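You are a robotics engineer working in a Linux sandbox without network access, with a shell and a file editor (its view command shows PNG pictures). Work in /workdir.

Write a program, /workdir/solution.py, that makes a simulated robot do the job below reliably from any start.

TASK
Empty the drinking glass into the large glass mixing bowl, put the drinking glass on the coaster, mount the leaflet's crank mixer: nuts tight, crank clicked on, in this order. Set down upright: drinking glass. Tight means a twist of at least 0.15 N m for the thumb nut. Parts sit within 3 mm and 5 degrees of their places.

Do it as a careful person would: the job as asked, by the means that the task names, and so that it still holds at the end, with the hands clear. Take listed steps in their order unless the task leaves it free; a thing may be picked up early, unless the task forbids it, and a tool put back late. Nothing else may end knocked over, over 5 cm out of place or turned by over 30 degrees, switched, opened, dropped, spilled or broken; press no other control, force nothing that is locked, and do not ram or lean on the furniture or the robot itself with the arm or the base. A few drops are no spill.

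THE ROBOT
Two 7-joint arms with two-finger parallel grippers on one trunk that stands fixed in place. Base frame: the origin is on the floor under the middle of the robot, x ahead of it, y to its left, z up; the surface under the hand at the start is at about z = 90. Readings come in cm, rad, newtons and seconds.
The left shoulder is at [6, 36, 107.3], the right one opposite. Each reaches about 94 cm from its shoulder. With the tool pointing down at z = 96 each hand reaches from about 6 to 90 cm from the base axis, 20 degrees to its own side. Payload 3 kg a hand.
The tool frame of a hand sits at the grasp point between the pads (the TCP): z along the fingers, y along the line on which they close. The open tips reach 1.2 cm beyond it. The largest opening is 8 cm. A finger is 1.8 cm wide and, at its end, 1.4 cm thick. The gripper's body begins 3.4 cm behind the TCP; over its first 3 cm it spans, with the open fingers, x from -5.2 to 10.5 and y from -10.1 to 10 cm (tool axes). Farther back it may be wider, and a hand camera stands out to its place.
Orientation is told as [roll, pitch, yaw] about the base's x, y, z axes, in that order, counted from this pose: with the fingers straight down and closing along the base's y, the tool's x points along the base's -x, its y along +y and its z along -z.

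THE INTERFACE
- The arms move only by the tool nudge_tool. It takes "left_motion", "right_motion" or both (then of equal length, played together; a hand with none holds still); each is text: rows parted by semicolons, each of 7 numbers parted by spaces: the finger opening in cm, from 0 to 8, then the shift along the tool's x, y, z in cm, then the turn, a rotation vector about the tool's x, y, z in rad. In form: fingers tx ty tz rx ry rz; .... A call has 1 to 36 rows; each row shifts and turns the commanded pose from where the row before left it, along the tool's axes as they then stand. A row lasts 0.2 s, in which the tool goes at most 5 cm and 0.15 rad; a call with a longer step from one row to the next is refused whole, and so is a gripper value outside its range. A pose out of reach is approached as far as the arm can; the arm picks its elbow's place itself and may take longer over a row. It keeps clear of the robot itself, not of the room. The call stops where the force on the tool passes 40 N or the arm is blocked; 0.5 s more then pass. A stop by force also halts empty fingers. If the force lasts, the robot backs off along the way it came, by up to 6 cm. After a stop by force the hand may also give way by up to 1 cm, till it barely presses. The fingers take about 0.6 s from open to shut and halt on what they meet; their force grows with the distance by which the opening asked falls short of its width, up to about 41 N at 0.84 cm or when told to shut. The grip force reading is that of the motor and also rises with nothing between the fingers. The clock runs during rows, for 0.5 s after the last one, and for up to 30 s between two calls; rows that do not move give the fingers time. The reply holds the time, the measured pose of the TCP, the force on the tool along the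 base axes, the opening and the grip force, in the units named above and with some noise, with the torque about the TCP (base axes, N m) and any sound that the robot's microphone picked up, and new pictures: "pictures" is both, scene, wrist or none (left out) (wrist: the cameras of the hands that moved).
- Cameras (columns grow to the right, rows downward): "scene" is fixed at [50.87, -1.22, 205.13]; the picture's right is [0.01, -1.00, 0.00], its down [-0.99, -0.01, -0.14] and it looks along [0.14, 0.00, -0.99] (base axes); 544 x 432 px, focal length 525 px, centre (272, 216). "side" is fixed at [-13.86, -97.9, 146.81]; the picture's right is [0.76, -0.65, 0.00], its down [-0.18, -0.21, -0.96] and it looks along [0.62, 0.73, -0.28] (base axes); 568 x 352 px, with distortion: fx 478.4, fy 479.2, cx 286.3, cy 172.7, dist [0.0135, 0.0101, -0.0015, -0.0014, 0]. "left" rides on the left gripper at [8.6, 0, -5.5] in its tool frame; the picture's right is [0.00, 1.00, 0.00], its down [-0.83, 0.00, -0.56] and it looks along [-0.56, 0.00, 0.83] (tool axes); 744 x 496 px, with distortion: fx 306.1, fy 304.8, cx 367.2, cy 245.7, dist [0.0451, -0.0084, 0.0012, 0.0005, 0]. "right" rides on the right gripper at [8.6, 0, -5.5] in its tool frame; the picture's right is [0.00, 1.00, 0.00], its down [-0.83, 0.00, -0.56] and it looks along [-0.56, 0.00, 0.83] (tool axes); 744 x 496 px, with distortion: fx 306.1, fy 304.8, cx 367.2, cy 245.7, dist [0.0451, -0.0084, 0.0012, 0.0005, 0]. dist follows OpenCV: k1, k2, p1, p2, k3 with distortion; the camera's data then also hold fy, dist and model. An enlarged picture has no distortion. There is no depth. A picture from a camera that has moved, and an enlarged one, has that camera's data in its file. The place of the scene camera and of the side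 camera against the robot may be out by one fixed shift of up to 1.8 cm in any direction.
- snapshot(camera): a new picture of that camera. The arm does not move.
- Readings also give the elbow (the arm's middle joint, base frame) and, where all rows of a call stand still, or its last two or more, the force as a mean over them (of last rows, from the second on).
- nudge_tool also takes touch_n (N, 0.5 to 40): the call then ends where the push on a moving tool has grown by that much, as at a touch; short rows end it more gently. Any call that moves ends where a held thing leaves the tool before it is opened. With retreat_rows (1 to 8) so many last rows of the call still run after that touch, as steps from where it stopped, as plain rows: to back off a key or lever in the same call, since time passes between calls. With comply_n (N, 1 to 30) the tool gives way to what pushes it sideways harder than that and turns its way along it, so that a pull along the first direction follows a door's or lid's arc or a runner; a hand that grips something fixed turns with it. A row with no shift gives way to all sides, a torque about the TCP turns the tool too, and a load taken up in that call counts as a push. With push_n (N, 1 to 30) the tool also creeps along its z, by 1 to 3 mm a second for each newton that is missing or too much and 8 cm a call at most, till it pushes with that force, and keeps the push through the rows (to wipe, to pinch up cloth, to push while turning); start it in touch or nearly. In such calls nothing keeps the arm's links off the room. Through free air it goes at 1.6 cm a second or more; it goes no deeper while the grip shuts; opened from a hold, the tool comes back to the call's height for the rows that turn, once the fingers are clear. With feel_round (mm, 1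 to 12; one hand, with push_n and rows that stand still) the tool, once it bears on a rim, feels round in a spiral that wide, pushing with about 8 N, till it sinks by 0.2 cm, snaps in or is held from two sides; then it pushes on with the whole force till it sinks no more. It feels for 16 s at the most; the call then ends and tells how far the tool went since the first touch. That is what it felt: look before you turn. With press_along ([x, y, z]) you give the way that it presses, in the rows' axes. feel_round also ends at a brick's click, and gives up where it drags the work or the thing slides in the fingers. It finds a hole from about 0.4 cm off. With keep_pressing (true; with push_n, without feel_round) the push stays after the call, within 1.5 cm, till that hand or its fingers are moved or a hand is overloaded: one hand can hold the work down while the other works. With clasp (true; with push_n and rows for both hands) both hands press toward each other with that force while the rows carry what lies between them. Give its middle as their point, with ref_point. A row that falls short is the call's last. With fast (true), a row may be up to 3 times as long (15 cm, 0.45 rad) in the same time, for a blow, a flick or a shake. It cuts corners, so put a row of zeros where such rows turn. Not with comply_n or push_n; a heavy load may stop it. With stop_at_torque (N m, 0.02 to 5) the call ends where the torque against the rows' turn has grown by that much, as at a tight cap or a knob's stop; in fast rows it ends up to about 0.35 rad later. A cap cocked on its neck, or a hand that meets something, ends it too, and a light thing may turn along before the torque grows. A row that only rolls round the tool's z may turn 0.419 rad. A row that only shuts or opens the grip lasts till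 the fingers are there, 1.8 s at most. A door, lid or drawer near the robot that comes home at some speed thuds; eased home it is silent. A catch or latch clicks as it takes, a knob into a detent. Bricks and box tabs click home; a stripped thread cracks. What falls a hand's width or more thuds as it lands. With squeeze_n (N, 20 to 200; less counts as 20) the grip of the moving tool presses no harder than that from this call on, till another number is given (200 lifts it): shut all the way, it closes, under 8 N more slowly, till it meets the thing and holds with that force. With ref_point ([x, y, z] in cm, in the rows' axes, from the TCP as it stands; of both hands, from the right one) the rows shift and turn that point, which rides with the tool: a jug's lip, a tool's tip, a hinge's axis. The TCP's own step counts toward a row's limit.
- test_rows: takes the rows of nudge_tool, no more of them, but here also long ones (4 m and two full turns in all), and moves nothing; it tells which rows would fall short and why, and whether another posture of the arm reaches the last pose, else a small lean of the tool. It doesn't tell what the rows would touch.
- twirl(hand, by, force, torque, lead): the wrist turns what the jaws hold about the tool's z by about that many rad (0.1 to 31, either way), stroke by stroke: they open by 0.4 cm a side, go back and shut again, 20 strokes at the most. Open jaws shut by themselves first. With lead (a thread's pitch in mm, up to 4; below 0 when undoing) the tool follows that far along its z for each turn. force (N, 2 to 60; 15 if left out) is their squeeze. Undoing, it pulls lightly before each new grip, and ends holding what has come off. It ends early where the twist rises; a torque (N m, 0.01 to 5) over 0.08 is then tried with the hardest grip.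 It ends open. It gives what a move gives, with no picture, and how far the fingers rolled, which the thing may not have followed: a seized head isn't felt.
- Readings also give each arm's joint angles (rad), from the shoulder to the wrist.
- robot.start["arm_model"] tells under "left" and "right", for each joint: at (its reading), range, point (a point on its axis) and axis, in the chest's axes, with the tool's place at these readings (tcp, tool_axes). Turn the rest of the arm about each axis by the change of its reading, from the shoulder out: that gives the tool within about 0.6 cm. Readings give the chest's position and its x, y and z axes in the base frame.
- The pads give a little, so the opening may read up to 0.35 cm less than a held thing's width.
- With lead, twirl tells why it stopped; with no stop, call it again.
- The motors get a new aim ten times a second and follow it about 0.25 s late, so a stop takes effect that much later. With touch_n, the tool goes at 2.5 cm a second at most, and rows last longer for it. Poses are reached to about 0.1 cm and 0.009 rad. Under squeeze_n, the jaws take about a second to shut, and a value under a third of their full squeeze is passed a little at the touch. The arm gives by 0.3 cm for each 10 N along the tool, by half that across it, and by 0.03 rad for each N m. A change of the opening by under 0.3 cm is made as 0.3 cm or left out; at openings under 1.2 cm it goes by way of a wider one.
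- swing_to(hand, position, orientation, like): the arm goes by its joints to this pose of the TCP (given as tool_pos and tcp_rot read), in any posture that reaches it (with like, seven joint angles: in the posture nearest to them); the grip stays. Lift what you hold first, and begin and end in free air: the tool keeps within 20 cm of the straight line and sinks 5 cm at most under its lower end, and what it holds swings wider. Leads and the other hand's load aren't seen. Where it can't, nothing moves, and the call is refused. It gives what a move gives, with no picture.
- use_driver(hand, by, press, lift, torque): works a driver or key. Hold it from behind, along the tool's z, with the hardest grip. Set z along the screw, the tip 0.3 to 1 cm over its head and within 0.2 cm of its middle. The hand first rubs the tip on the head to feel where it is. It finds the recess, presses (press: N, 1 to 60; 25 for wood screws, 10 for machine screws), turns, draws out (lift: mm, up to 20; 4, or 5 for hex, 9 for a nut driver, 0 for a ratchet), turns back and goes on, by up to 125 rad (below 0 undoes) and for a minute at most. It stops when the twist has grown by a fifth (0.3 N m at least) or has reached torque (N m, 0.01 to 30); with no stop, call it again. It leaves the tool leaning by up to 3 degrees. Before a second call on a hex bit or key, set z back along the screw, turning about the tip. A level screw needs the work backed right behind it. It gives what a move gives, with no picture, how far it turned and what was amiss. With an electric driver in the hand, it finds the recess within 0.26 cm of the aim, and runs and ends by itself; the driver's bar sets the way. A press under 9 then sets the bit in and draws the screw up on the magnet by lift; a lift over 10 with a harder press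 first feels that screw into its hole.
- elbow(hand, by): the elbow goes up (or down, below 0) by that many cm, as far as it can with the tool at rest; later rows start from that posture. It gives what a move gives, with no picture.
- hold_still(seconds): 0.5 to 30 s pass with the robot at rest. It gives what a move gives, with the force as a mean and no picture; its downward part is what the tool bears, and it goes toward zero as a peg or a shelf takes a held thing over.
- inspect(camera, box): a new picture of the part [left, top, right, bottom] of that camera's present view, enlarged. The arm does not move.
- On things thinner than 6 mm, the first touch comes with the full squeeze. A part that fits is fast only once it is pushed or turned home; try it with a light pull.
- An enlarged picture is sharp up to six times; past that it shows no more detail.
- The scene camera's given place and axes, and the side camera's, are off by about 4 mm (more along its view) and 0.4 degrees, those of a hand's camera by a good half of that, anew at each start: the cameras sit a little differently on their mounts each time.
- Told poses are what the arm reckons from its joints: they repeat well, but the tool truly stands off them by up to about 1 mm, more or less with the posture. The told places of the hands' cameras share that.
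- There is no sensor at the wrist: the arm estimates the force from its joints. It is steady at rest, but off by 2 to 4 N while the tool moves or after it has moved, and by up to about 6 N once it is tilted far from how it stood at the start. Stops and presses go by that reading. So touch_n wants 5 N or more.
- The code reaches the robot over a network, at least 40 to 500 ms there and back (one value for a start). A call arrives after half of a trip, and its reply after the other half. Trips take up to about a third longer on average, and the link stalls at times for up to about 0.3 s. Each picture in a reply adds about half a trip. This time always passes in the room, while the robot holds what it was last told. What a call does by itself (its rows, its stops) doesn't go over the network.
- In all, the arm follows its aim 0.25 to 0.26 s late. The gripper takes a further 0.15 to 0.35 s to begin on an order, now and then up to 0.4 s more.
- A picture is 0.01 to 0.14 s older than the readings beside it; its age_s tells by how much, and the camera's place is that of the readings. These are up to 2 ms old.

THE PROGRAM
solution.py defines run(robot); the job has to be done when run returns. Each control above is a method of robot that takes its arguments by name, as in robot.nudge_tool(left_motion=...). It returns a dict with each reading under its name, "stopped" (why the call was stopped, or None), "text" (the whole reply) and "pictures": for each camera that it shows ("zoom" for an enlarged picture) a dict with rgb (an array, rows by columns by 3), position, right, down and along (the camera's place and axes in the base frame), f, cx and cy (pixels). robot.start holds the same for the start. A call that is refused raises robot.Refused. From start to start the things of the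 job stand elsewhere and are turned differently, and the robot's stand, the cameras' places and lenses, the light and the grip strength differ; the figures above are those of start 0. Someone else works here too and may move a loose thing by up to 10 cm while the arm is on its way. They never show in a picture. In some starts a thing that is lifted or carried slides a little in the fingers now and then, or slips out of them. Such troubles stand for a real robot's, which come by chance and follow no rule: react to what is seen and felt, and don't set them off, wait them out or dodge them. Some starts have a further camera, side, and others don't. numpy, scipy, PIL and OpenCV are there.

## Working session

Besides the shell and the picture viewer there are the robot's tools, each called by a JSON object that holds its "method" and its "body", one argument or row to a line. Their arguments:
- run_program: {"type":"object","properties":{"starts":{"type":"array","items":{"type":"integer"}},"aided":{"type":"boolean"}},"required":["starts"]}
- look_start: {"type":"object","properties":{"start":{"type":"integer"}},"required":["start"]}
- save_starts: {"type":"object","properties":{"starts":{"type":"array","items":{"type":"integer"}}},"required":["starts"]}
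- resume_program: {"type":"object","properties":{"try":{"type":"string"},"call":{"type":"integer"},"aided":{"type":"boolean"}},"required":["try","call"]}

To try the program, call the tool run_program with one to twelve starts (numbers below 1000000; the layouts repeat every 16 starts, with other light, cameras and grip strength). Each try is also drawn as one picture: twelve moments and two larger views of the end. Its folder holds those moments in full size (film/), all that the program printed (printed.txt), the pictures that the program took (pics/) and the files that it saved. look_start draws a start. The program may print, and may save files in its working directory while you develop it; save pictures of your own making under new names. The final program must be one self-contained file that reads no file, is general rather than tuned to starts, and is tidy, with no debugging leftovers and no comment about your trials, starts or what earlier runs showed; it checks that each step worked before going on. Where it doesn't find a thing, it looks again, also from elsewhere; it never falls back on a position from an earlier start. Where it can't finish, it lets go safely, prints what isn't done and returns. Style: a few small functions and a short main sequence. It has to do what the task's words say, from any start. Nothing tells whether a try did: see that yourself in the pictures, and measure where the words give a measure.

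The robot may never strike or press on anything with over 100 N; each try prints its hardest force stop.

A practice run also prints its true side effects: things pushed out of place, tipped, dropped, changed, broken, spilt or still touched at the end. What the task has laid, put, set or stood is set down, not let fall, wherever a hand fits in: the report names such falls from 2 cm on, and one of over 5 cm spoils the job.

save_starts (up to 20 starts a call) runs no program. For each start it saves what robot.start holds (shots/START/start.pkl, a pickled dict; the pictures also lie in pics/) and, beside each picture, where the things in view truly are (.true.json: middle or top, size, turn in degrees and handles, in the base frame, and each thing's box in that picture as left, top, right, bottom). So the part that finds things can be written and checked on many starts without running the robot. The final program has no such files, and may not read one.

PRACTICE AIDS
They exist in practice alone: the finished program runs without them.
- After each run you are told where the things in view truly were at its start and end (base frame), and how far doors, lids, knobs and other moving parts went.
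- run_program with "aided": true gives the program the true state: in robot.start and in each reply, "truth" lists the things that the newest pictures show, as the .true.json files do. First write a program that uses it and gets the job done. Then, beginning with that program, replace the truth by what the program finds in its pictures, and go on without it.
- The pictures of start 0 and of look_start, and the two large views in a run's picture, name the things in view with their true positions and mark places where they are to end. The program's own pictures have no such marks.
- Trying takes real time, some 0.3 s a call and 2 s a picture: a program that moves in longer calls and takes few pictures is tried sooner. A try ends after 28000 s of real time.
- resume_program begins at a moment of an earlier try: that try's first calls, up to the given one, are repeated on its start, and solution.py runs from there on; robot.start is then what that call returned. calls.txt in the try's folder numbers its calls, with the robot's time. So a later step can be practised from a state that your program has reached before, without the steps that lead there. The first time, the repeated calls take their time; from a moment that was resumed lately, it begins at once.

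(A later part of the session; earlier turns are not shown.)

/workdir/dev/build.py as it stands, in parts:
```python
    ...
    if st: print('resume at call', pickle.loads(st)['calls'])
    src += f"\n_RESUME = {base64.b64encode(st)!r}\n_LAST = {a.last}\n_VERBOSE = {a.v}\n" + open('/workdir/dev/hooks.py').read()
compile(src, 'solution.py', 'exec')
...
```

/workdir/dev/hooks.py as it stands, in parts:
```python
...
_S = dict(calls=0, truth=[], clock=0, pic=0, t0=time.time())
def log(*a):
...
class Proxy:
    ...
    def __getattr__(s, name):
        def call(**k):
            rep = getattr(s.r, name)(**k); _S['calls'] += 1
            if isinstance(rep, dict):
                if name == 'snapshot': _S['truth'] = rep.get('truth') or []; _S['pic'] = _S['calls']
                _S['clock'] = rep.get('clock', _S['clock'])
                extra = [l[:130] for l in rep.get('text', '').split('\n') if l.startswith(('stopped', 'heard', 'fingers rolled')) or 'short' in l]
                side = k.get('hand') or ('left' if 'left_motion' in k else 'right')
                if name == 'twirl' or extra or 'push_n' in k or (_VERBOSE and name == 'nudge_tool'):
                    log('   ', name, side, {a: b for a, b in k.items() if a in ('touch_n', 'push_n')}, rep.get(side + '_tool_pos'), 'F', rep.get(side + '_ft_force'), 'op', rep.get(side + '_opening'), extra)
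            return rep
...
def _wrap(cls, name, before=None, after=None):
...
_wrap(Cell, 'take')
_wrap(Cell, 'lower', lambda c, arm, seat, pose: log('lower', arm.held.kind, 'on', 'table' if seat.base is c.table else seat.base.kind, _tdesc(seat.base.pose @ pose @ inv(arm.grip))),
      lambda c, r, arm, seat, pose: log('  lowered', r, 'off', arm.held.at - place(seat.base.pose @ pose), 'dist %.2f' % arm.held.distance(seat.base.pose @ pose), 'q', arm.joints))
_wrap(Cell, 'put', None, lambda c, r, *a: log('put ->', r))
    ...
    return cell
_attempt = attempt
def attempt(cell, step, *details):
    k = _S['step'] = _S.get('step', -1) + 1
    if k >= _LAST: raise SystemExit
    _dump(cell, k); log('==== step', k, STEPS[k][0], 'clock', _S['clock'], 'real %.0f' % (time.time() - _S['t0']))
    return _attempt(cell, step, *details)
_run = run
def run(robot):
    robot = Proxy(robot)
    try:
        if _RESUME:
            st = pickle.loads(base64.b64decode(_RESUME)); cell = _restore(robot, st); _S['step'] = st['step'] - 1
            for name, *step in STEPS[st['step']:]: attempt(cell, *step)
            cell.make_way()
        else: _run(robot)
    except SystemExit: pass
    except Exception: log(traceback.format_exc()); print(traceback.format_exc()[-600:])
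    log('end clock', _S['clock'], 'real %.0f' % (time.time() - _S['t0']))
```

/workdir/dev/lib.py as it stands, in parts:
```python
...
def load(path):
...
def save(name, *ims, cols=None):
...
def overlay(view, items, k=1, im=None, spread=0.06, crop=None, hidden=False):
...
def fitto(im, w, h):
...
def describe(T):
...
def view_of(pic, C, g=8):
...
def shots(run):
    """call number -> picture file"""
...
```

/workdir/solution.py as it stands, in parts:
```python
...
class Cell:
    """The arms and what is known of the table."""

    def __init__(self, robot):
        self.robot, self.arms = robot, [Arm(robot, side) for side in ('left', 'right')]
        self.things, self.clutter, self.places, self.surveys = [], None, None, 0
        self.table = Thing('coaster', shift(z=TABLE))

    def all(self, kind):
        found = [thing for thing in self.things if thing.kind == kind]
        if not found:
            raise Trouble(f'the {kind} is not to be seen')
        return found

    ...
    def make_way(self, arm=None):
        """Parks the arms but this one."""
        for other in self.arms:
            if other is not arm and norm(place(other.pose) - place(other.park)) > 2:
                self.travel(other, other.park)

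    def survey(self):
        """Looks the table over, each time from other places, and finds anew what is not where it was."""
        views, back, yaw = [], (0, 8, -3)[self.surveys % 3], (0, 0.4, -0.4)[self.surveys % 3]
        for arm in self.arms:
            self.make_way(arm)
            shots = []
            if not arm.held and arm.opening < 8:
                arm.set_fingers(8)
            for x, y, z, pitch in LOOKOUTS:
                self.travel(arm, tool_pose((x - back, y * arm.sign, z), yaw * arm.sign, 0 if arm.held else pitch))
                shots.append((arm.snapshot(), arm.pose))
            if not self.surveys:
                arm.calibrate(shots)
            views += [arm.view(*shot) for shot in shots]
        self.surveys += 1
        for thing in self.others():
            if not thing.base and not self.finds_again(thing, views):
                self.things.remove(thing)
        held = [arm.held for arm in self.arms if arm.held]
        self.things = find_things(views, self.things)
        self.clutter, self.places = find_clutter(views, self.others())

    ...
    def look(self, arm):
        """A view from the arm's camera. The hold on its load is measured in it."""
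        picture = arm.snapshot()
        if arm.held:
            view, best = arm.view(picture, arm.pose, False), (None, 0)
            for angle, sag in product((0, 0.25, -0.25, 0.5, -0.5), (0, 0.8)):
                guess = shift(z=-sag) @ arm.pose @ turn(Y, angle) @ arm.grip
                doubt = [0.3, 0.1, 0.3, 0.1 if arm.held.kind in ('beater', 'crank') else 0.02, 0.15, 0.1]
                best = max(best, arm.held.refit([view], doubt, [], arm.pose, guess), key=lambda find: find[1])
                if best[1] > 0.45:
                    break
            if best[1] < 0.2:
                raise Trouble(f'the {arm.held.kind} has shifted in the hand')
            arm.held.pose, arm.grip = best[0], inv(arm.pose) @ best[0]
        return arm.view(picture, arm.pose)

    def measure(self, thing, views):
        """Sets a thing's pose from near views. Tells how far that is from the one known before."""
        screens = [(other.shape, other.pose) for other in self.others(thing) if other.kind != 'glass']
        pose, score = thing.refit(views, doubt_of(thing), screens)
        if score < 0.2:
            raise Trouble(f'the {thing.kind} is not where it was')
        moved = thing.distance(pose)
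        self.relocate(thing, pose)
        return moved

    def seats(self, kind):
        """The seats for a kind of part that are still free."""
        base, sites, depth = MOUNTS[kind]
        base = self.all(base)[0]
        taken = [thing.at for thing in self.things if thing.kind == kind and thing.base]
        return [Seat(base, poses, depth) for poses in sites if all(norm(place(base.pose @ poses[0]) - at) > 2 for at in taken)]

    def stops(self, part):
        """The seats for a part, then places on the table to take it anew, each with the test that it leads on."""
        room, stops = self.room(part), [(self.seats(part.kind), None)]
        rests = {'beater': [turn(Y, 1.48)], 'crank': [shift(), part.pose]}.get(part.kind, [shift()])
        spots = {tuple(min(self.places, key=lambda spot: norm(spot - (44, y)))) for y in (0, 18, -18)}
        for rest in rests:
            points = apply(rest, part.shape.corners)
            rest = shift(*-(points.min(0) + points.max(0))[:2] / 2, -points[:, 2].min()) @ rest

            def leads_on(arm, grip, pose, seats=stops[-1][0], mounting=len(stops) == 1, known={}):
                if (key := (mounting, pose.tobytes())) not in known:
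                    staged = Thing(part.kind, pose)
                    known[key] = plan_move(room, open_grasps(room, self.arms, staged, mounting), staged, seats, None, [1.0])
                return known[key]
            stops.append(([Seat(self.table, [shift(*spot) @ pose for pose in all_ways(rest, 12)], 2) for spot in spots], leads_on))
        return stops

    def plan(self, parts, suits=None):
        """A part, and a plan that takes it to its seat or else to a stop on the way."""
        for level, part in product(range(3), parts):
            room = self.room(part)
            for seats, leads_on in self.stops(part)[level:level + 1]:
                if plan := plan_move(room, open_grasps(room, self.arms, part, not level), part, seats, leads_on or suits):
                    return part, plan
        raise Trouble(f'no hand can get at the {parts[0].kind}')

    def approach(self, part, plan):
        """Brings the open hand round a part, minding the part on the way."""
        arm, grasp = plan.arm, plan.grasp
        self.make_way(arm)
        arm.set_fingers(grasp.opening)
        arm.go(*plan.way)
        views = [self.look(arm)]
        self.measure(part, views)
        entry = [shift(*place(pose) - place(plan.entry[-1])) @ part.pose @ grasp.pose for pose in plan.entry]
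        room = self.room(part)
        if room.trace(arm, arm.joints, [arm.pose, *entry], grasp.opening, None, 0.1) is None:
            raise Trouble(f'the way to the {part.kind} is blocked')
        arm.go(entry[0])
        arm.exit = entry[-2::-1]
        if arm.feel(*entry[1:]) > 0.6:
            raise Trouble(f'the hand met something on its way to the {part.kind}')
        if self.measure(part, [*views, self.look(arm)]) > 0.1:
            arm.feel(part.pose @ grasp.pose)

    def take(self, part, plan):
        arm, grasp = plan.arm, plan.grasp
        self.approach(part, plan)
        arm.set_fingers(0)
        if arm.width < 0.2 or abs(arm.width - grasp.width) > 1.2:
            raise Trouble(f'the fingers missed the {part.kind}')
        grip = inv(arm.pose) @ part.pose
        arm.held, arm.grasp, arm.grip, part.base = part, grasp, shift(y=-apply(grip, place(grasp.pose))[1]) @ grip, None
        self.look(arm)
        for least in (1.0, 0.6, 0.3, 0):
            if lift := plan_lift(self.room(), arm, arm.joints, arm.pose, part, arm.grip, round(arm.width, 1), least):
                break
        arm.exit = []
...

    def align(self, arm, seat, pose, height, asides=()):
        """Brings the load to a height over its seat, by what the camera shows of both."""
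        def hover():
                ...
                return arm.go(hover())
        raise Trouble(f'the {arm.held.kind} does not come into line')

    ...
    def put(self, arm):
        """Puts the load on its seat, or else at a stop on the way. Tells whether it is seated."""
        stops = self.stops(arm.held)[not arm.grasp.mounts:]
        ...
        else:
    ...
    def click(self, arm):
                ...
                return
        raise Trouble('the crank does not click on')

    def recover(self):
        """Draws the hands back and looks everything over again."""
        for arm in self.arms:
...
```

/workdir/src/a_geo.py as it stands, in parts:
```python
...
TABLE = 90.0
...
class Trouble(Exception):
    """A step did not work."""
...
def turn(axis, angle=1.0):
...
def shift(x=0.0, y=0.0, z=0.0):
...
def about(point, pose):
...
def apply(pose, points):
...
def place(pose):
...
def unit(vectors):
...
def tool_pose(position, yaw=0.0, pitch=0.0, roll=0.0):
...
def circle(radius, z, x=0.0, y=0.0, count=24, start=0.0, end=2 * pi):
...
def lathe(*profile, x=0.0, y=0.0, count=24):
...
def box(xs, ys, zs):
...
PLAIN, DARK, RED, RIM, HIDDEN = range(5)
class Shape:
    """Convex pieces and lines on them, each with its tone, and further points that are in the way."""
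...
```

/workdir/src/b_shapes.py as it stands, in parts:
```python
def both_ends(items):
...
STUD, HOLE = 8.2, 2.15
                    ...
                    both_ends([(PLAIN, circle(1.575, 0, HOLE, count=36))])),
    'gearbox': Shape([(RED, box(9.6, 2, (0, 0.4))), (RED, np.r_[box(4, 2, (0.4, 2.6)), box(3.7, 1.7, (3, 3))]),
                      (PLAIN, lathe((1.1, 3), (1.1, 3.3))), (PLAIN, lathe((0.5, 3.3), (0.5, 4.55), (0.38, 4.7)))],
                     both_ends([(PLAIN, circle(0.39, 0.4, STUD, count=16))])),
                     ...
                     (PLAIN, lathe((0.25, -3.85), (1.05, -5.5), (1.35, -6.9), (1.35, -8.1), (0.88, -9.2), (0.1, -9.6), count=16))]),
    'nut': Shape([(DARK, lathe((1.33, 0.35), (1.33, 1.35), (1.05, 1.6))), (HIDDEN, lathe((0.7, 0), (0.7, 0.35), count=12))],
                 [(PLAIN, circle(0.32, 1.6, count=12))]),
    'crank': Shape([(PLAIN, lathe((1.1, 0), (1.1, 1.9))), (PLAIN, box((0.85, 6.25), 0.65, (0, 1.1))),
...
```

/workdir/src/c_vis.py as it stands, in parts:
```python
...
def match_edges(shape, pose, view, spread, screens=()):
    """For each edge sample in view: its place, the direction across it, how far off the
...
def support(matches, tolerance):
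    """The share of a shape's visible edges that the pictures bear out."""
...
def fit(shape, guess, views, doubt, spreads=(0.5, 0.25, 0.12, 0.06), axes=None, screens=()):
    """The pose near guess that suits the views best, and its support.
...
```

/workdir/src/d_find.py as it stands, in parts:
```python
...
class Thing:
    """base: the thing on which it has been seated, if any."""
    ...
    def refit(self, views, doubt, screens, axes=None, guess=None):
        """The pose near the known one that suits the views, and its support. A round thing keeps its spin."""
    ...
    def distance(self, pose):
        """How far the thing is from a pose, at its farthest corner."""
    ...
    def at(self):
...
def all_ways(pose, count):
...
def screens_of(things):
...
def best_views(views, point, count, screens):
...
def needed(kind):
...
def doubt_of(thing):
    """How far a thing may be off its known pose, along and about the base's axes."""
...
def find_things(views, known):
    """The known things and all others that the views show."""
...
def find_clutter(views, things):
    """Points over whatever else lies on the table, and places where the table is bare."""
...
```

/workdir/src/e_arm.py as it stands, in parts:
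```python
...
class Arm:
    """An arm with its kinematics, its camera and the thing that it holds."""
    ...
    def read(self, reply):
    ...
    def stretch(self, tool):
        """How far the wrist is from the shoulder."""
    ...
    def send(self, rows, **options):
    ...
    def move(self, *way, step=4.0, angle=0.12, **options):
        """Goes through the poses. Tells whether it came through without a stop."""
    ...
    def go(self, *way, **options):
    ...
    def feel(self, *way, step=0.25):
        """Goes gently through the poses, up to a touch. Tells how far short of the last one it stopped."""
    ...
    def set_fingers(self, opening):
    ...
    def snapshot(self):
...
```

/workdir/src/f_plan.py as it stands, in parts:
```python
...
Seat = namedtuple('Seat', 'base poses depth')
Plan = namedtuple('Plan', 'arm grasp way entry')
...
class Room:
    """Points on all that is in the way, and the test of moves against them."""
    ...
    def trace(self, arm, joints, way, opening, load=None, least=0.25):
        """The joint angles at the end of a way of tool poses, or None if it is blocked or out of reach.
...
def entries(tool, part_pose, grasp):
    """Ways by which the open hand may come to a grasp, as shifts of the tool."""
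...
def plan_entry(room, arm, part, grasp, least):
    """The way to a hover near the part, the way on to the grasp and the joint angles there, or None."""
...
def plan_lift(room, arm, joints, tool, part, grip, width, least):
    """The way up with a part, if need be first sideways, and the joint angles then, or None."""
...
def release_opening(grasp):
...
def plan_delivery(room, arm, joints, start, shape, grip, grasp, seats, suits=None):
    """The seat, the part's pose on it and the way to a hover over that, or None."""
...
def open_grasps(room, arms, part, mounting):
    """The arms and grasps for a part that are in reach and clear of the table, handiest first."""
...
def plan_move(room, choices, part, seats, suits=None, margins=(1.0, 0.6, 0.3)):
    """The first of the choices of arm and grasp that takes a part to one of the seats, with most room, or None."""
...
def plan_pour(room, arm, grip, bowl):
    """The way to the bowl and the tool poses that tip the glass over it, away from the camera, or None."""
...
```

View /workdir/pics/m.png

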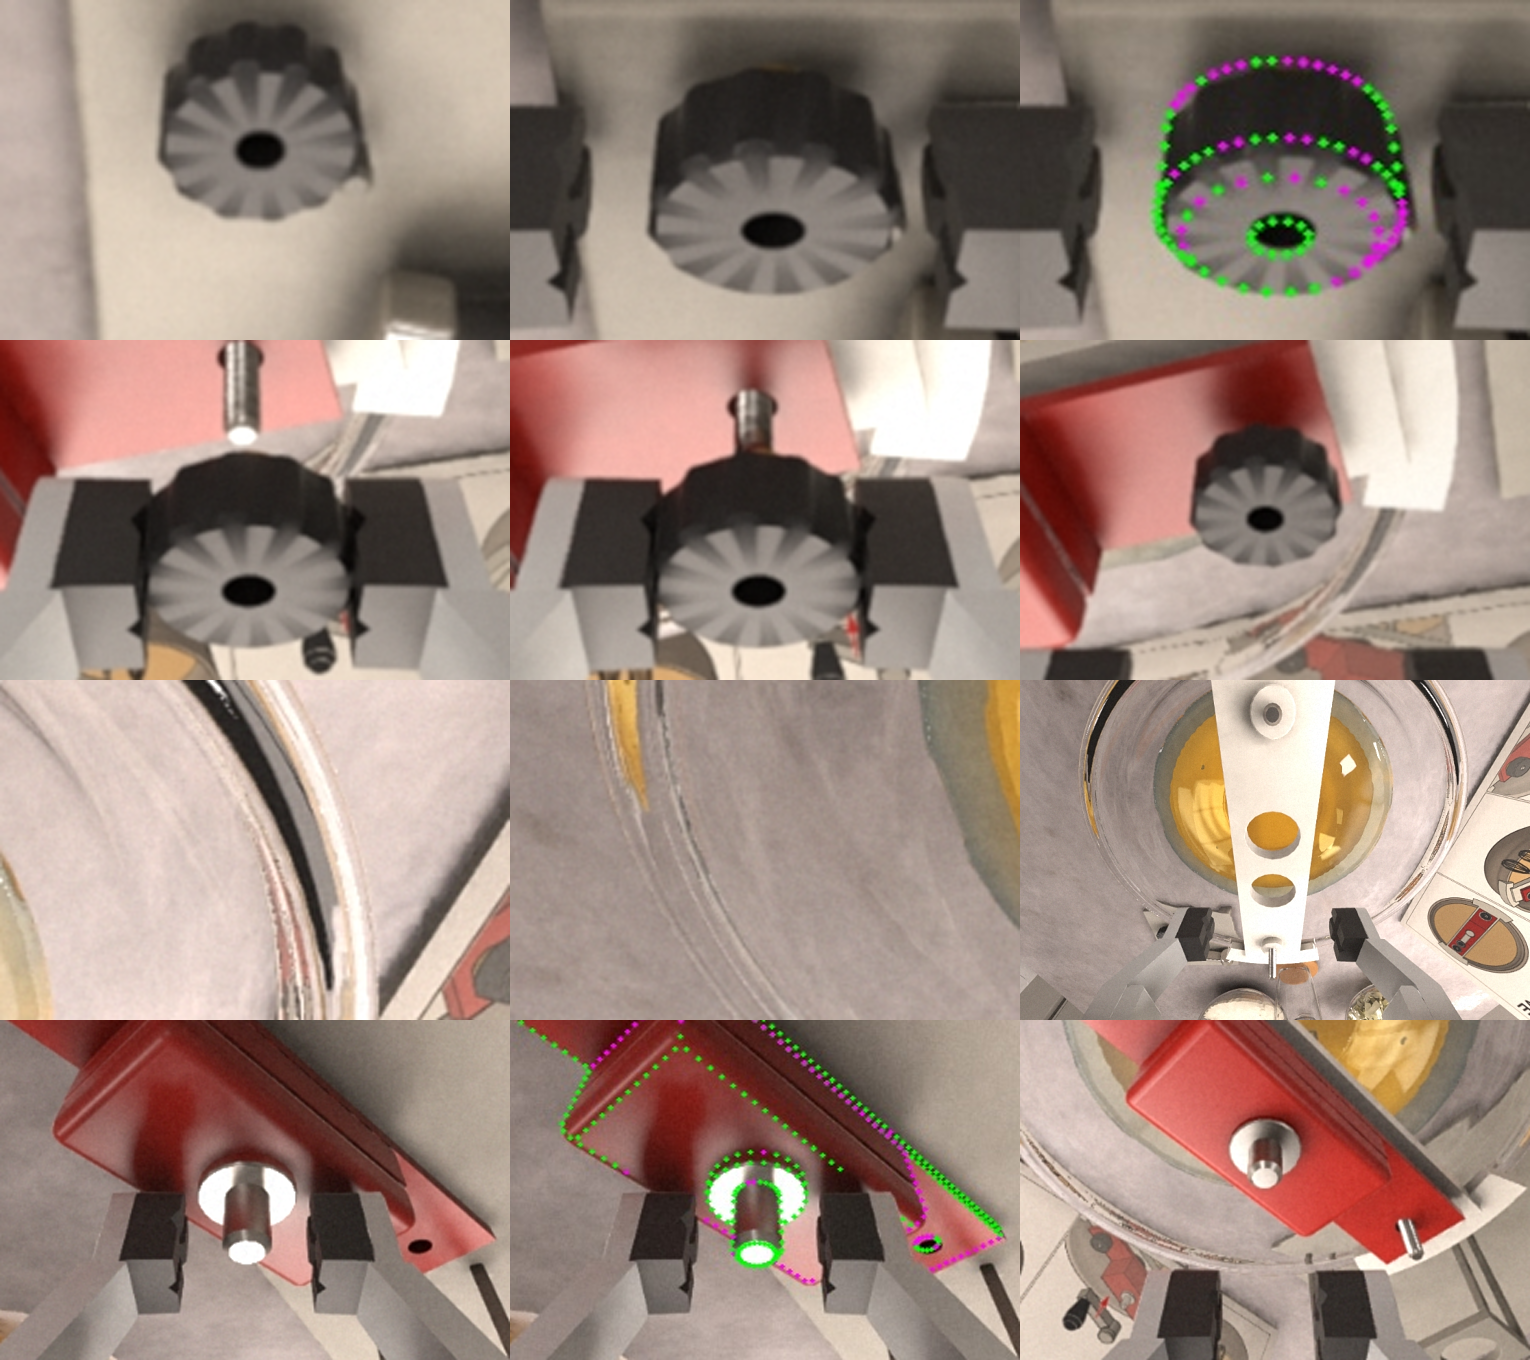

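```bash
cd /workdir/dev && cat > dims2.py <<'E'
from lib import *
from scipy.optimize import minimize
S = shots('015'); st = pickle.load(open('/workdir/runs/015_start12/state_01.pkl','rb'))
C = {a['side']: a['correction'] for a in st['arms']}
def V(n, op):
    side = 'left' if 'left' in S[n] else 'right'
    return view_of(load(S[n]), C[side], op)
def nut(R, z0, z1, Rt, r):
    return Shape([(DARK, lathe((R, z0), (R, z1), (Rt, 1.6))), (HIDDEN, lathe((0.7, 0), (0.7, z0), count=12))], [(PLAIN, circle(r, 1.6, count=12))]*3)
def gear(hx, hy, z1, ch, top, bz, sr):
    return Shape([(RED, box(9.6, 2, (0, 0.4))), (RED, np.r_[box(hx, hy, (0.4, z1)), box(hx-ch, hy-ch, (top, top))]),
                      (PLAIN, lathe((1.1, top), (1.1, bz))), (PLAIN, lathe((sr, bz), (sr, 4.55), (0.38, 4.7)))],
                     both_ends([(PLAIN, circle(0.39, 0.4, STUD, count=16))]))
def calibrate(make, x0, sets, steps=(.08,.04,.02)):
    def f(x, show=False):
        sh = make(*x); tot = 0
        for views, guess in sets:
            P, sc = fit(sh, guess, views, [.3,.3,.3,.003,.003,.03], (.15,.06))
            m = np.vstack([match_edges(sh, P, v, .06) for v in views]); sc = support(m, .04); tot += sc
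            if show: print('   ', describe(P), round(sc,3))
        return tot
    x = np.array(x0, float); best = f(x, True)
    for s in steps:
        for _ in range(2):
            for i in range(len(x)):
                for d in (s, -s):
                    y = x.copy(); y[i] += d
                    try: v = f(y)
                    except Exception: continue
                    if v > best: x, best = y, v; break
    print(x, best); f(x, True); return x
if sys.argv[1] == 'nut':
    sets = [([V(145,4),V(148,4)], shift(47.5,-24.4,90.9)), ([V(173,3.6),V(177,4),V(180,4)], shift(64.9,13.1,103.1))]
    x = calibrate(nut, [1.3,.6,1.5,1.2,.32], sets)
    sh = nut(*x); ims=[]
    for views, g in sets:
        P,_ = fit(sh, g, views, [.3,.3,.3,.003,.003,.03], (.15,.06))
        ims += [fitto(overlay(v, [(sh,P)], 4, crop=40), 400, 400) for v in views]
    save('m', *ims)
else:
    sets = [([V(121,2.6),V(124,2.6)], shift(56.1,22.7,90.9)@turn(Z,radians(18.3))), ([V(141,1.9),V(155,2.6),V(173,3.6),V(177,4)], shift(65.05,4.9,102.1)@turn(Z,radians(89.8)))]
    calibrate(gear, [4,2,2.6,.3,3,3.3,.5], sets)
E
(OMP_NUM_THREADS=1 python dims2.py gear > o1.txt 2>&1 &); OMP_NUM_THREADS=1 python dims2.py nut; sleep 45; cat o1.txt
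```

```text
    [ 47.45 -24.33  90.91] yaw -0.0 z [-0.  0.  1.] 0.607
    [ 64.9   13.07 103.12] yaw -0.0 z [-0. -0.  1.] 0.504
[1.34 0.62 1.48 1.24 0.32] 1.197444560821339
    [ 47.49 -24.32  90.88] yaw 0.0 z [ 0. -0.  1.] 0.624
    [ 64.96  13.06 103.07] yaw -0.0 z [-0. -0.  1.] 0.574
    [56.13 22.63 90.93] yaw 18.2 z [-0.001  0.     1.   ] 0.479
    [ 65.01   4.97 102.16] yaw 90.1 z [-0.    -0.001  1.   ] 0.323
[4.04 2.12 2.62 0.22 2.94 3.26 0.48] 0.8932163011057934
    [56.13 22.63 90.94] yaw 18.2 z [-0.001 -0.001  1.   ] 0.52
    [ 65.03   4.95 102.16] yaw 90.0 z [-0.    -0.002  1.   ] 0.374
```

```bash
cd /workdir && python - <<'E'
p='src/b_shapes.py'; s=open(p).read()
s=s.replace("np.r_[box(4, 2, (0.4, 2.6)), box(3.7, 1.7, (3, 3))]","np.r_[box(4.04, 2.07, (0.4, 2.65)), box(3.82, 1.85, (2.97, 2.97))]")
s=s.replace("lathe((1.1, 3), (1.1, 3.3))), (PLAIN, lathe((0.5, 3.3), (0.5, 4.55), (0.38, 4.7)))","lathe((1.1, 3), (1.1, 3.28))), (PLAIN, lathe((0.49, 3.28), (0.49, 4.55), (0.38, 4.7)))")
s=s.replace("""lathe((1.33, 0.35), (1.33, 1.35), (1.05, 1.6))), (HIDDEN, lathe((0.7, 0), (0.7, 0.35), count=12))],
                 [(PLAIN, circle(0.32, 1.6, count=12))]),""","""lathe((1.33, 0.62), (1.33, 1.48), (1.24, 1.6))), (HIDDEN, lathe((0.7, 0), (0.7, 0.62), count=12))],
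                 [(PLAIN, circle(0.32, 1.6, count=12))] * 3),""")
open(p,'w').write(s)
E
cat > src/g_job.py <<'E'


# ---------------------------------------------------------------- looking, taking and putting

# Where a hand looks the table over from: x, y on its own side, z and pitch.
LOOKOUTS = [(52, 34, 128, 0.3), (68, 30, 124, 0.15), (68, 8, 122, 0), (50, 8, 128, 0.3)]
# For each part: what it goes on, its poses there and how far above them it is clear of that.
MOUNTS = {
    'glass': ('coaster', [all_ways(shift(z=0.6), 24)], 2),
    'bridge': ('bowl', [all_ways(turn(Z, pi / 2) @ shift(z=11.35), 2)], 3),
    'beater': ('bridge', [[shift(x) @ spin for spin in all_ways(shift(), 24)] for x in (HOLE, -HOLE)], 10.6),
    'gearbox': ('bridge', [all_ways(shift(z=0.68), 2)], 3),
    'nut': ('gearbox', [[shift(x) @ spin for spin in all_ways(shift(z=1), 24)] for x in (STUD, -STUD)], 2),
    'crank': ('gearbox', [all_ways(shift(z=4.1), 2)], 1.5),
}
# A held part may be as it was, have sagged or have turned: the support that each needs more, and the doubt.
SLIDES = [(0, [0.03] * 3 + [0.003] * 3), (0.02, [0.04, 0.04, 0.6] + [0.003] * 3), (0.06, [0.4] * 3 + [0.12] * 3)]


class Cell:
    """The arms and what is known of the table."""

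    def __init__(self, robot):
        self.robot, self.arms = robot, [Arm(robot, side) for side in ('left', 'right')]
        self.things, self.clutter, self.places, self.surveys = [], None, None, 0
        self.table = Thing('coaster', shift(z=TABLE))

    def all(self, kind):
        found = [thing for thing in self.things if thing.kind == kind]
        if not found:
            raise Trouble(f'the {kind} is not to be seen')
        return found

    def holder(self):
        return next((arm for arm in self.arms if arm.held), None)

    def others(self, *but):
        return [thing for thing in self.things if thing not in (*but, *[arm.held for arm in self.arms])]

    def screens(self, *but):
        return [(thing.shape, thing.pose) for thing in self.others(*but) if thing.kind != 'glass']

    def room(self, *but):
        return Room(self.others(*but), self.clutter)

    def relocate(self, thing, pose):
        for rider in [other for other in self.things if other.base is thing]:
            self.relocate(rider, pose @ inv(thing.pose) @ rider.pose)
        thing.pose = pose

    def travel(self, arm, goal):
        route = self.things and self.room().route(arm, arm.joints, arm.pose, goal, round(arm.width, 1), arm.load, -2)
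        arm.go(*(route[0] if route else [shift(z=max(0, 122 - arm.pose[2, 3])) @ arm.pose, goal]))

    def make_way(self, arm=None):
        """Parks the arms but this one."""
        for other in self.arms:
            if other is not arm and norm(place(other.pose) - place(other.park)) > 2:
                self.travel(other, other.park)

    def survey(self):
        """Looks the table over, each time from other places, and finds anew what is not where it was."""
        views, back, yaw = [], (0, 8, 3)[self.surveys % 3], (0, 0.4, -0.4)[self.surveys % 3]
        for arm in self.arms:
            self.make_way(arm)
            shots = []
            if not arm.held and arm.opening < 8:
                arm.set_fingers(8)
            for x, y, z, pitch in LOOKOUTS:
                self.travel(arm, tool_pose((x - back, y * arm.sign, z), yaw * arm.sign, 0 if arm.held else pitch))
                shots.append((arm.snapshot(), arm.pose))
            if not self.surveys:
                arm.calibrate(shots)
            views += [arm.view(*shot) for shot in shots]
        self.surveys += 1
        for thing in self.others():
            if not thing.base and not self.finds_again(thing, views):
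                self.things.remove(thing)
        self.things = find_things(views, self.things)
        self.clutter, self.places = find_clutter(views, self.others())

    def finds_again(self, thing, views):
        screens = screens_of(self.others(thing))
        pose, score = thing.refit(best_views(views, thing.middle, 4, []) or views, doubt_of(thing), screens)
        return score > needed(thing.kind) and thing.distance(pose) < 0.8

    def look(self, arm):
        """A view from the arm's camera. The hold on its load is measured in it."""
        picture = arm.snapshot()
        if part := arm.held:
            views, screens, axes = [arm.view(picture, arm.pose, False)], self.screens(), shift(*place(arm.pose))
            finds = [(*part.refit(views, doubt, screens, axes), cost) for cost, doubt in SLIDES]
            if max(score for _, score, _ in finds) < 0.35:
                guesses = [shift(z=-sag) @ arm.pose @ turn(axis, angle) @ arm.grip
                           for sag, axis, angle in product((0, 1), (X, Y, Z), (-0.6, -0.3, 0.3, 0.6))]
                finds += [(*part.refit(views, SLIDES[2][1], screens, axes, guess), 0.12) for guess in guesses]
            pose, score, _ = max(finds, key=lambda find: find[1] - find[2])
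            if score < 0.2:
                raise Trouble(f'the {part.kind} has shifted in the hand')
            part.pose, arm.grip = pose, inv(arm.pose) @ pose
        return arm.view(picture, arm.pose)

    def measure(self, thing, views):
        """Sets a thing's pose from near views. Tells how far that is from the one known before."""
        pose, score = thing.refit(views, doubt_of(thing), self.screens(thing))
        aslant = thing.kind == 'bowl' and views[-1].camera[2, 2] > -0.97
        if score < (0.12 if aslant else 0.2) or aslant and thing.distance(pose) > 1.2:
            raise Trouble(f'the {thing.kind} is not where it was')
        moved = thing.distance(pose)
        if not aslant:
            self.relocate(thing, pose)
        return moved

    def overview(self):
        """Measures the bowl from straight above, where its rim shows truly, and returns that view."""
        bowl, room = self.all('bowl')[0], self.room()
        free = sorted([arm for arm in self.arms if not arm.held], key=lambda arm: -arm.sign * bowl.at[1])
        for arm, yaw in product(free, (0, 0.6, 1.2, 1.6)):
            tool = tool_pose((0, 0, 0), yaw * arm.sign, 0.6)
            tool = shift(*bowl.at + 36 * Z - apply(tool, (8.6, 0, -5.5))) @ tool
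            if arm.stretch(tool) < 78 and room.route(arm, arm.joints, arm.pose, tool, 8):
                self.make_way(arm)
                arm.set_fingers(8)
                self.travel(arm, tool)
                view = self.look(arm)
                self.measure(bowl, [view])
                return view
        raise Trouble('the bowl is out of reach')

    def seats(self, kind):
        """The seats for a kind of part that are still free."""
        base, sites, depth = MOUNTS[kind]
        base = self.all(base)[0]
        taken = [thing.at for thing in self.things if thing.kind == kind and thing.base]
        return [Seat(base, poses, depth) for poses in sites if all(norm(place(base.pose @ poses[0]) - at) > 2 for at in taken)]

    def stops(self, part):
        """The seats for a part, then places on the table to take it anew, each with the test that it leads on."""
        room, stops = self.room(part), [(self.seats(part.kind), None)]
        rests = {'beater': [turn(Y, 1.48)], 'crank': [shift(), part.pose]}.get(part.kind, [shift()])
        spots = {tuple(min(self.places, key=lambda spot: norm(spot - (44, y)))) for y in (0, 18, -18)}
        for rest in rests:
            points = apply(rest, part.shape.corners)
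            rest = shift(*-(points.min(0) + points.max(0))[:2] / 2, -points[:, 2].min()) @ rest

            def leads_on(arm, grip, pose, seats=stops[-1][0], mounting=len(stops) == 1, known={}):
                if (key := (mounting, pose.tobytes())) not in known:
                    staged = Thing(part.kind, pose)
                    known[key] = plan_move(room, open_grasps(room, self.arms, staged, mounting), staged, seats, None, [1.0])
                return known[key]
            stops.append(([Seat(self.table, [shift(*spot) @ pose for pose in all_ways(rest, 12)], 2) for spot in spots], leads_on))
        return stops

    def plan(self, parts, suits=None):
        """A part, and a plan that takes it to its seat or else to a stop on the way."""
        for level, part in product(range(3), parts):
            room = self.room(part)
            for seats, leads_on in self.stops(part)[level:level + 1]:
                if plan := plan_move(room, open_grasps(room, self.arms, part, not level), part, seats, leads_on or suits):
                    return part, plan
        raise Trouble(f'no hand can get at the {parts[0].kind}')

    def reach_for(self, part):
        """Brings an open hand straight down round a seated part, with room to turn, and returns the arm."""
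        room = self.room(*[thing for thing in self.things if part in (thing, thing.base)])
        for arm, grasp in open_grasps(room, self.arms, part, True):
            if grasp.pose[2, 2] < -0.999 and (entry := plan_entry(room, arm, part, grasp, 0.3)) and abs(entry[2][6] + 0.6) < 1.8:
                self.approach(part, Plan(arm, grasp, *entry[:2]))
                return arm
        raise Trouble(f'no hand can get at the {part.kind}')

    def approach(self, part, plan):
        """Brings the open hand round a part, minding the part on the way."""
        arm, grasp = plan.arm, plan.grasp
        self.make_way(arm)
        arm.set_fingers(grasp.opening)
        arm.go(*plan.way)
        views = [self.look(arm)]
        self.measure(part, views)
        entry = [shift(*place(pose) - place(plan.entry[-1])) @ part.pose @ grasp.pose for pose in plan.entry]
        if self.room(part).trace(arm, arm.joints, [arm.pose, *entry], grasp.opening, None, 0.1) is None:
            raise Trouble(f'the way to the {part.kind} is blocked')
        arm.go(entry[0])
        arm.grasp, arm.exit = grasp, entry[-2::-1]
        if arm.feel(*entry[1:]) > 0.6:
            raise Trouble(f'the hand met something on its way to the {part.kind}')
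        self.measure(part, [*views, self.look(arm)])
        arm.feel(part.pose @ grasp.pose)

    def take(self, part, plan):
        arm, grasp = plan.arm, plan.grasp
        self.approach(part, plan)
        arm.set_fingers(0)
        if arm.width < 0.2 or abs(arm.width - grasp.width) > 1.2:
            raise Trouble(f'the fingers missed the {part.kind}')
        grip = inv(arm.pose) @ part.pose
        arm.held, arm.grip, part.base = part, shift(y=-apply(grip, place(grasp.pose))[1]) @ grip, None
        part.pose = arm.pose @ arm.grip
        self.look(arm)
        for least in (1.0, 0.6, 0.3, 0):
            if lift := plan_lift(self.room(), arm, arm.joints, arm.pose, part, arm.grip, round(arm.width, 1), least):
                break
        arm.exit = []
        arm.go(*(lift[0] if lift else [shift(z=12) @ arm.pose]), step=2.5)
        self.look(arm)
        return arm

    def align(self, arm, seat, pose, height, asides=()):
        """Brings the load to a height over its seat, by what the camera shows of both."""
        def hover():
            return shift(z=height) @ seat.base.pose @ pose @ inv(arm.grip)
        views, room = [], self.room()
        for aside in asides:
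            tool = shift(*unit(hover()[:3, 1] * [1, 1, 0]) * aside) @ hover()
            if room.trace(arm, arm.joints, [arm.pose, tool], round(arm.width, 1), arm.load) is not None:
                arm.go(tool)
                views.append(self.look(arm))
        for _ in range(4):
            arm.go(hover())
            views.append(self.look(arm))
            if seat.base is not self.table:
                self.measure(seat.base, views)
            if arm.held.distance(hover() @ arm.grip) < 0.4:
                return arm.go(hover())
        raise Trouble(f'the {arm.held.kind} does not come into line')

    def lower(self, arm, seat, pose, offset):
        """Lowers the load onto its seat, offset along the tool's x and y. Tells whether it went all the way."""
        part, staged = arm.held, seat.base is self.table
        self.align(arm, seat, pose, seat.depth, (3.5, -3.5) * (not staged and part.kind in ('gearbox', 'nut', 'crank')))
        if seat.depth > 5:
            if arm.feel(shift(z=2.2 - seat.depth) @ arm.pose, step=0.4) > 0.5:
                return False
            self.align(arm, seat, pose, 2.2)
        goal = seat.base.pose @ pose
        tool = goal @ inv(arm.grip) @ shift(*offset)
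        arm.feel(shift(z=0.9) @ tool, shift(z=-0.3) @ tool, step=0.12)
        self.look(arm)
        return abs(apply(part.pose, part.shape.corners) - apply(goal, part.shape.corners))[:, 2].max() < (1 if staged else 0.42)

    def release(self, arm, part):
        arm.held, arm.exit = None, []
        arm.set_fingers(release_opening(arm.grasp))
        arm.go(*[shift(*step) @ arm.pose for step in entries(arm.pose, part.pose, arm.grasp)[0][::-1]], step=2)

    def put(self, arm):
        """Puts the load on its seat, or else at a stop on the way. Tells whether it is seated."""
        part = arm.held
        stops = self.stops(part)[not arm.grasp.mounts:]
        for seats, suits in stops + [(seats, None) for seats, suits in stops if suits]:
            if delivery := plan_delivery(self.room(), arm, arm.joints, arm.pose, part.shape, arm.grip, arm.grasp, seats, suits):
                break
        else:
            raise Trouble(f'there is no way to put the {part.kind} down')
        seat, pose, way = delivery
        self.make_way(arm)
        arm.go(*way)
        for offset in ((0, 0), (0.13, 0), (-0.13, 0), (0, 0.13), (0, -0.13)):
            if self.lower(arm, seat, pose, offset):
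                break
            arm.go(shift(z=seat.depth + (seat.base.pose @ pose)[2, 3] - part.at[2]) @ arm.pose, step=1)
        else:
            raise Trouble(f'the {part.kind} does not go home')
        if part.kind == 'crank' and seat.base is not self.table:
            pose = shift(z=-0.7) @ pose
            self.click(arm)
        self.release(arm, part)
        part.pose = seat.base.pose @ pose
        if self.measure(part, [self.look(arm)]) < 0.9 and seat.base is not self.table:
            part.base = seat.base
        return bool(part.base)

    def click(self, arm):
        for push in (15, 30):
            if 'snap' in arm.send(np.zeros((8, 6)), push_n=push)['text']:
                return
        raise Trouble('the crank does not click on')

    def recover(self):
        """Draws the hands back and looks everything over again."""
        for arm in self.arms:
            if arm.held and arm.width < 0.2:
                self.things.remove(arm.held)
                arm.held = None
            if arm.exit:
                arm.held = None
                arm.set_fingers(arm.grasp.opening)
                arm.move(*arm.exit, step=1)
                arm.exit = []
        self.survey()
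E
cat > src/h_main.py <<'E'


# ---------------------------------------------------------------- the job

def pour(cell):
    bowl, glasses = cell.all('bowl')[0], cell.all('glass')
    arm = cell.holder() or cell.take(*cell.plan(glasses, lambda arm, grip, _: plan_pour(cell.room(*glasses), arm, grip, bowl)))
    if not (plan := plan_pour(cell.room(), arm, arm.grip, bowl)):
        raise Trouble('there is no room to pour')
    cell.make_way(arm)
    arm.go(*plan[0], step=2.5)
    cell.measure(bowl, [cell.look(arm)])
    arm.go(*plan[1], step=1, angle=0.036)
    cell.robot.hold_still(seconds=3)
    arm.go(*plan[1][::-1])


def mount(cell, kind):
    if kind == 'bridge':
        cell.overview()
    for _ in range(5):
        loose = [part for part in cell.all(kind) if not part.base]
        if cell.put(cell.holder() or cell.take(*cell.plan(loose))):
            return
    raise Trouble(f'the {kind} does not stay in its place')


def twist(arm):
    """The mean torque on the tool about the vertical."""
    return np.mean([arm.robot.hold_still(seconds=0.5)[arm.side + '_moment'][2] for _ in range(6)])


def screw(cell):
    nut = next(nut for nut in cell.all('nut') if nut.base and not nut.tight)
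    arm = cell.reach_for(nut)
    for _ in range(7):
        reply = arm.read(cell.robot.twirl(hand=arm.side, by=31, force=15, lead=1, torque=0.06))
        arm.opening = arm.width
        if 'rose' not in (reply['stopped'] or ''):
            continue
        arm.go(about(place(arm.pose), turn(Z, -arm.joints[6])) @ arm.pose)
        arm.set_fingers(0)
        arm.send([np.zeros(6)] * 6 + [(0, 0, 0, 0, 0, 0.05)] * 12, push_n=8)
        loaded = twist(arm)
        arm.set_fingers(4)
        nut.tight = loaded - twist(arm) > 0.2
        if nut.tight:
            break
    cell.release(arm, nut)
    cell.measure(nut.base, [cell.look(arm)])
    if not nut.tight:
        raise Trouble('the nut does not get tight')


def centre(cell):
    """Moves the mixer back to the middle of the bowl, should the tightening have shifted it."""
    bowl, gearbox = cell.all('bowl')[0], cell.all('gearbox')[0]
    for _ in range(4):
        cell.measure(gearbox, [cell.overview()])
        offset = (bowl.at - gearbox.at) * [1, 1, 0]
        if norm(offset) < 0.15:
            return
        arm = cell.reach_for(gearbox)
        arm.set_fingers(0)
        cell.measure(gearbox, [cell.look(arm)])
        arm.feel(shift(*offset) @ arm.pose, step=0.1)
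        cell.release(arm, gearbox)
    raise Trouble('the mixer does not stay in the middle of the bowl')


STEPS = [('empty the glass into the bowl', pour), ('put the glass on the coaster', mount, 'glass'),
         ('set the bridge on the bowl', mount, 'bridge'), *[('hang a beater in the bridge', mount, 'beater')] * 2,
         ('put the gearbox on', mount, 'gearbox'), *[('put a nut on', mount, 'nut'), ('tighten a nut', screw)] * 2,
         ('centre the mixer', centre), ('click the crank on', mount, 'crank')]


def attempt(cell, step, *details):
    """Does a step; after a mishap it looks again and tries anew."""
    for tries_left in range(2, -1, -1):
        try:
            if tries_left < 2:
                cell.recover()
            return step(cell, *details)
        except Trouble as trouble:
            print(trouble)
            if not tries_left:
                raise


def run(robot):
    cell = Cell(robot)
    cell.survey()
    for name, *step in STEPS:
        attempt(cell, *step)
    cell.make_way()
E
python - <<'E'
p='/workdir/dev/hooks.py'; s=open(p).read()
s=s.replace("lambda c, arm, seat, pose: log('lower'","lambda c, arm, seat, pose, *a: log('lower'").replace("lambda c, r, arm, seat, pose: log('  lowered'","lambda c, r, arm, seat, pose, *a: log('  lowered'")
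s=s.replace("except Exception: log(traceback.format_exc()); print(traceback.format_exc()[-600:])","except Exception: log(traceback.format_exc()); print(traceback.format_exc()[-150:])")
s=s.replace("extra = [l[:130]","extra = [l.replace('the force on the tool changed by as much as was asked', 'TOUCH')[:100]")
s=s.replace("_attempt = attempt\n","""_attempt = attempt
_wrap(Cell, 'recover', lambda c: log('RECOVER'))
_wrap(Cell, 'plan', lambda *a: _S.update(tp=time.process_time()), lambda *a: log('planned in %.0f s' % (time.process_time() - _S['tp'])))
_wrap(Arm, 'go')
_print = print
def print(*a, **k):
    if 'file' not in k: log('PRINT', *a)
    _print(*a, **k)
""")
open(p,'w').write(s)
E
python dev/build.py --last 7 && cd /tmp && python -c "
import sys; sys.path.insert(0,'/workdir'); import solution; print('ok')"
```

```text
ok
```

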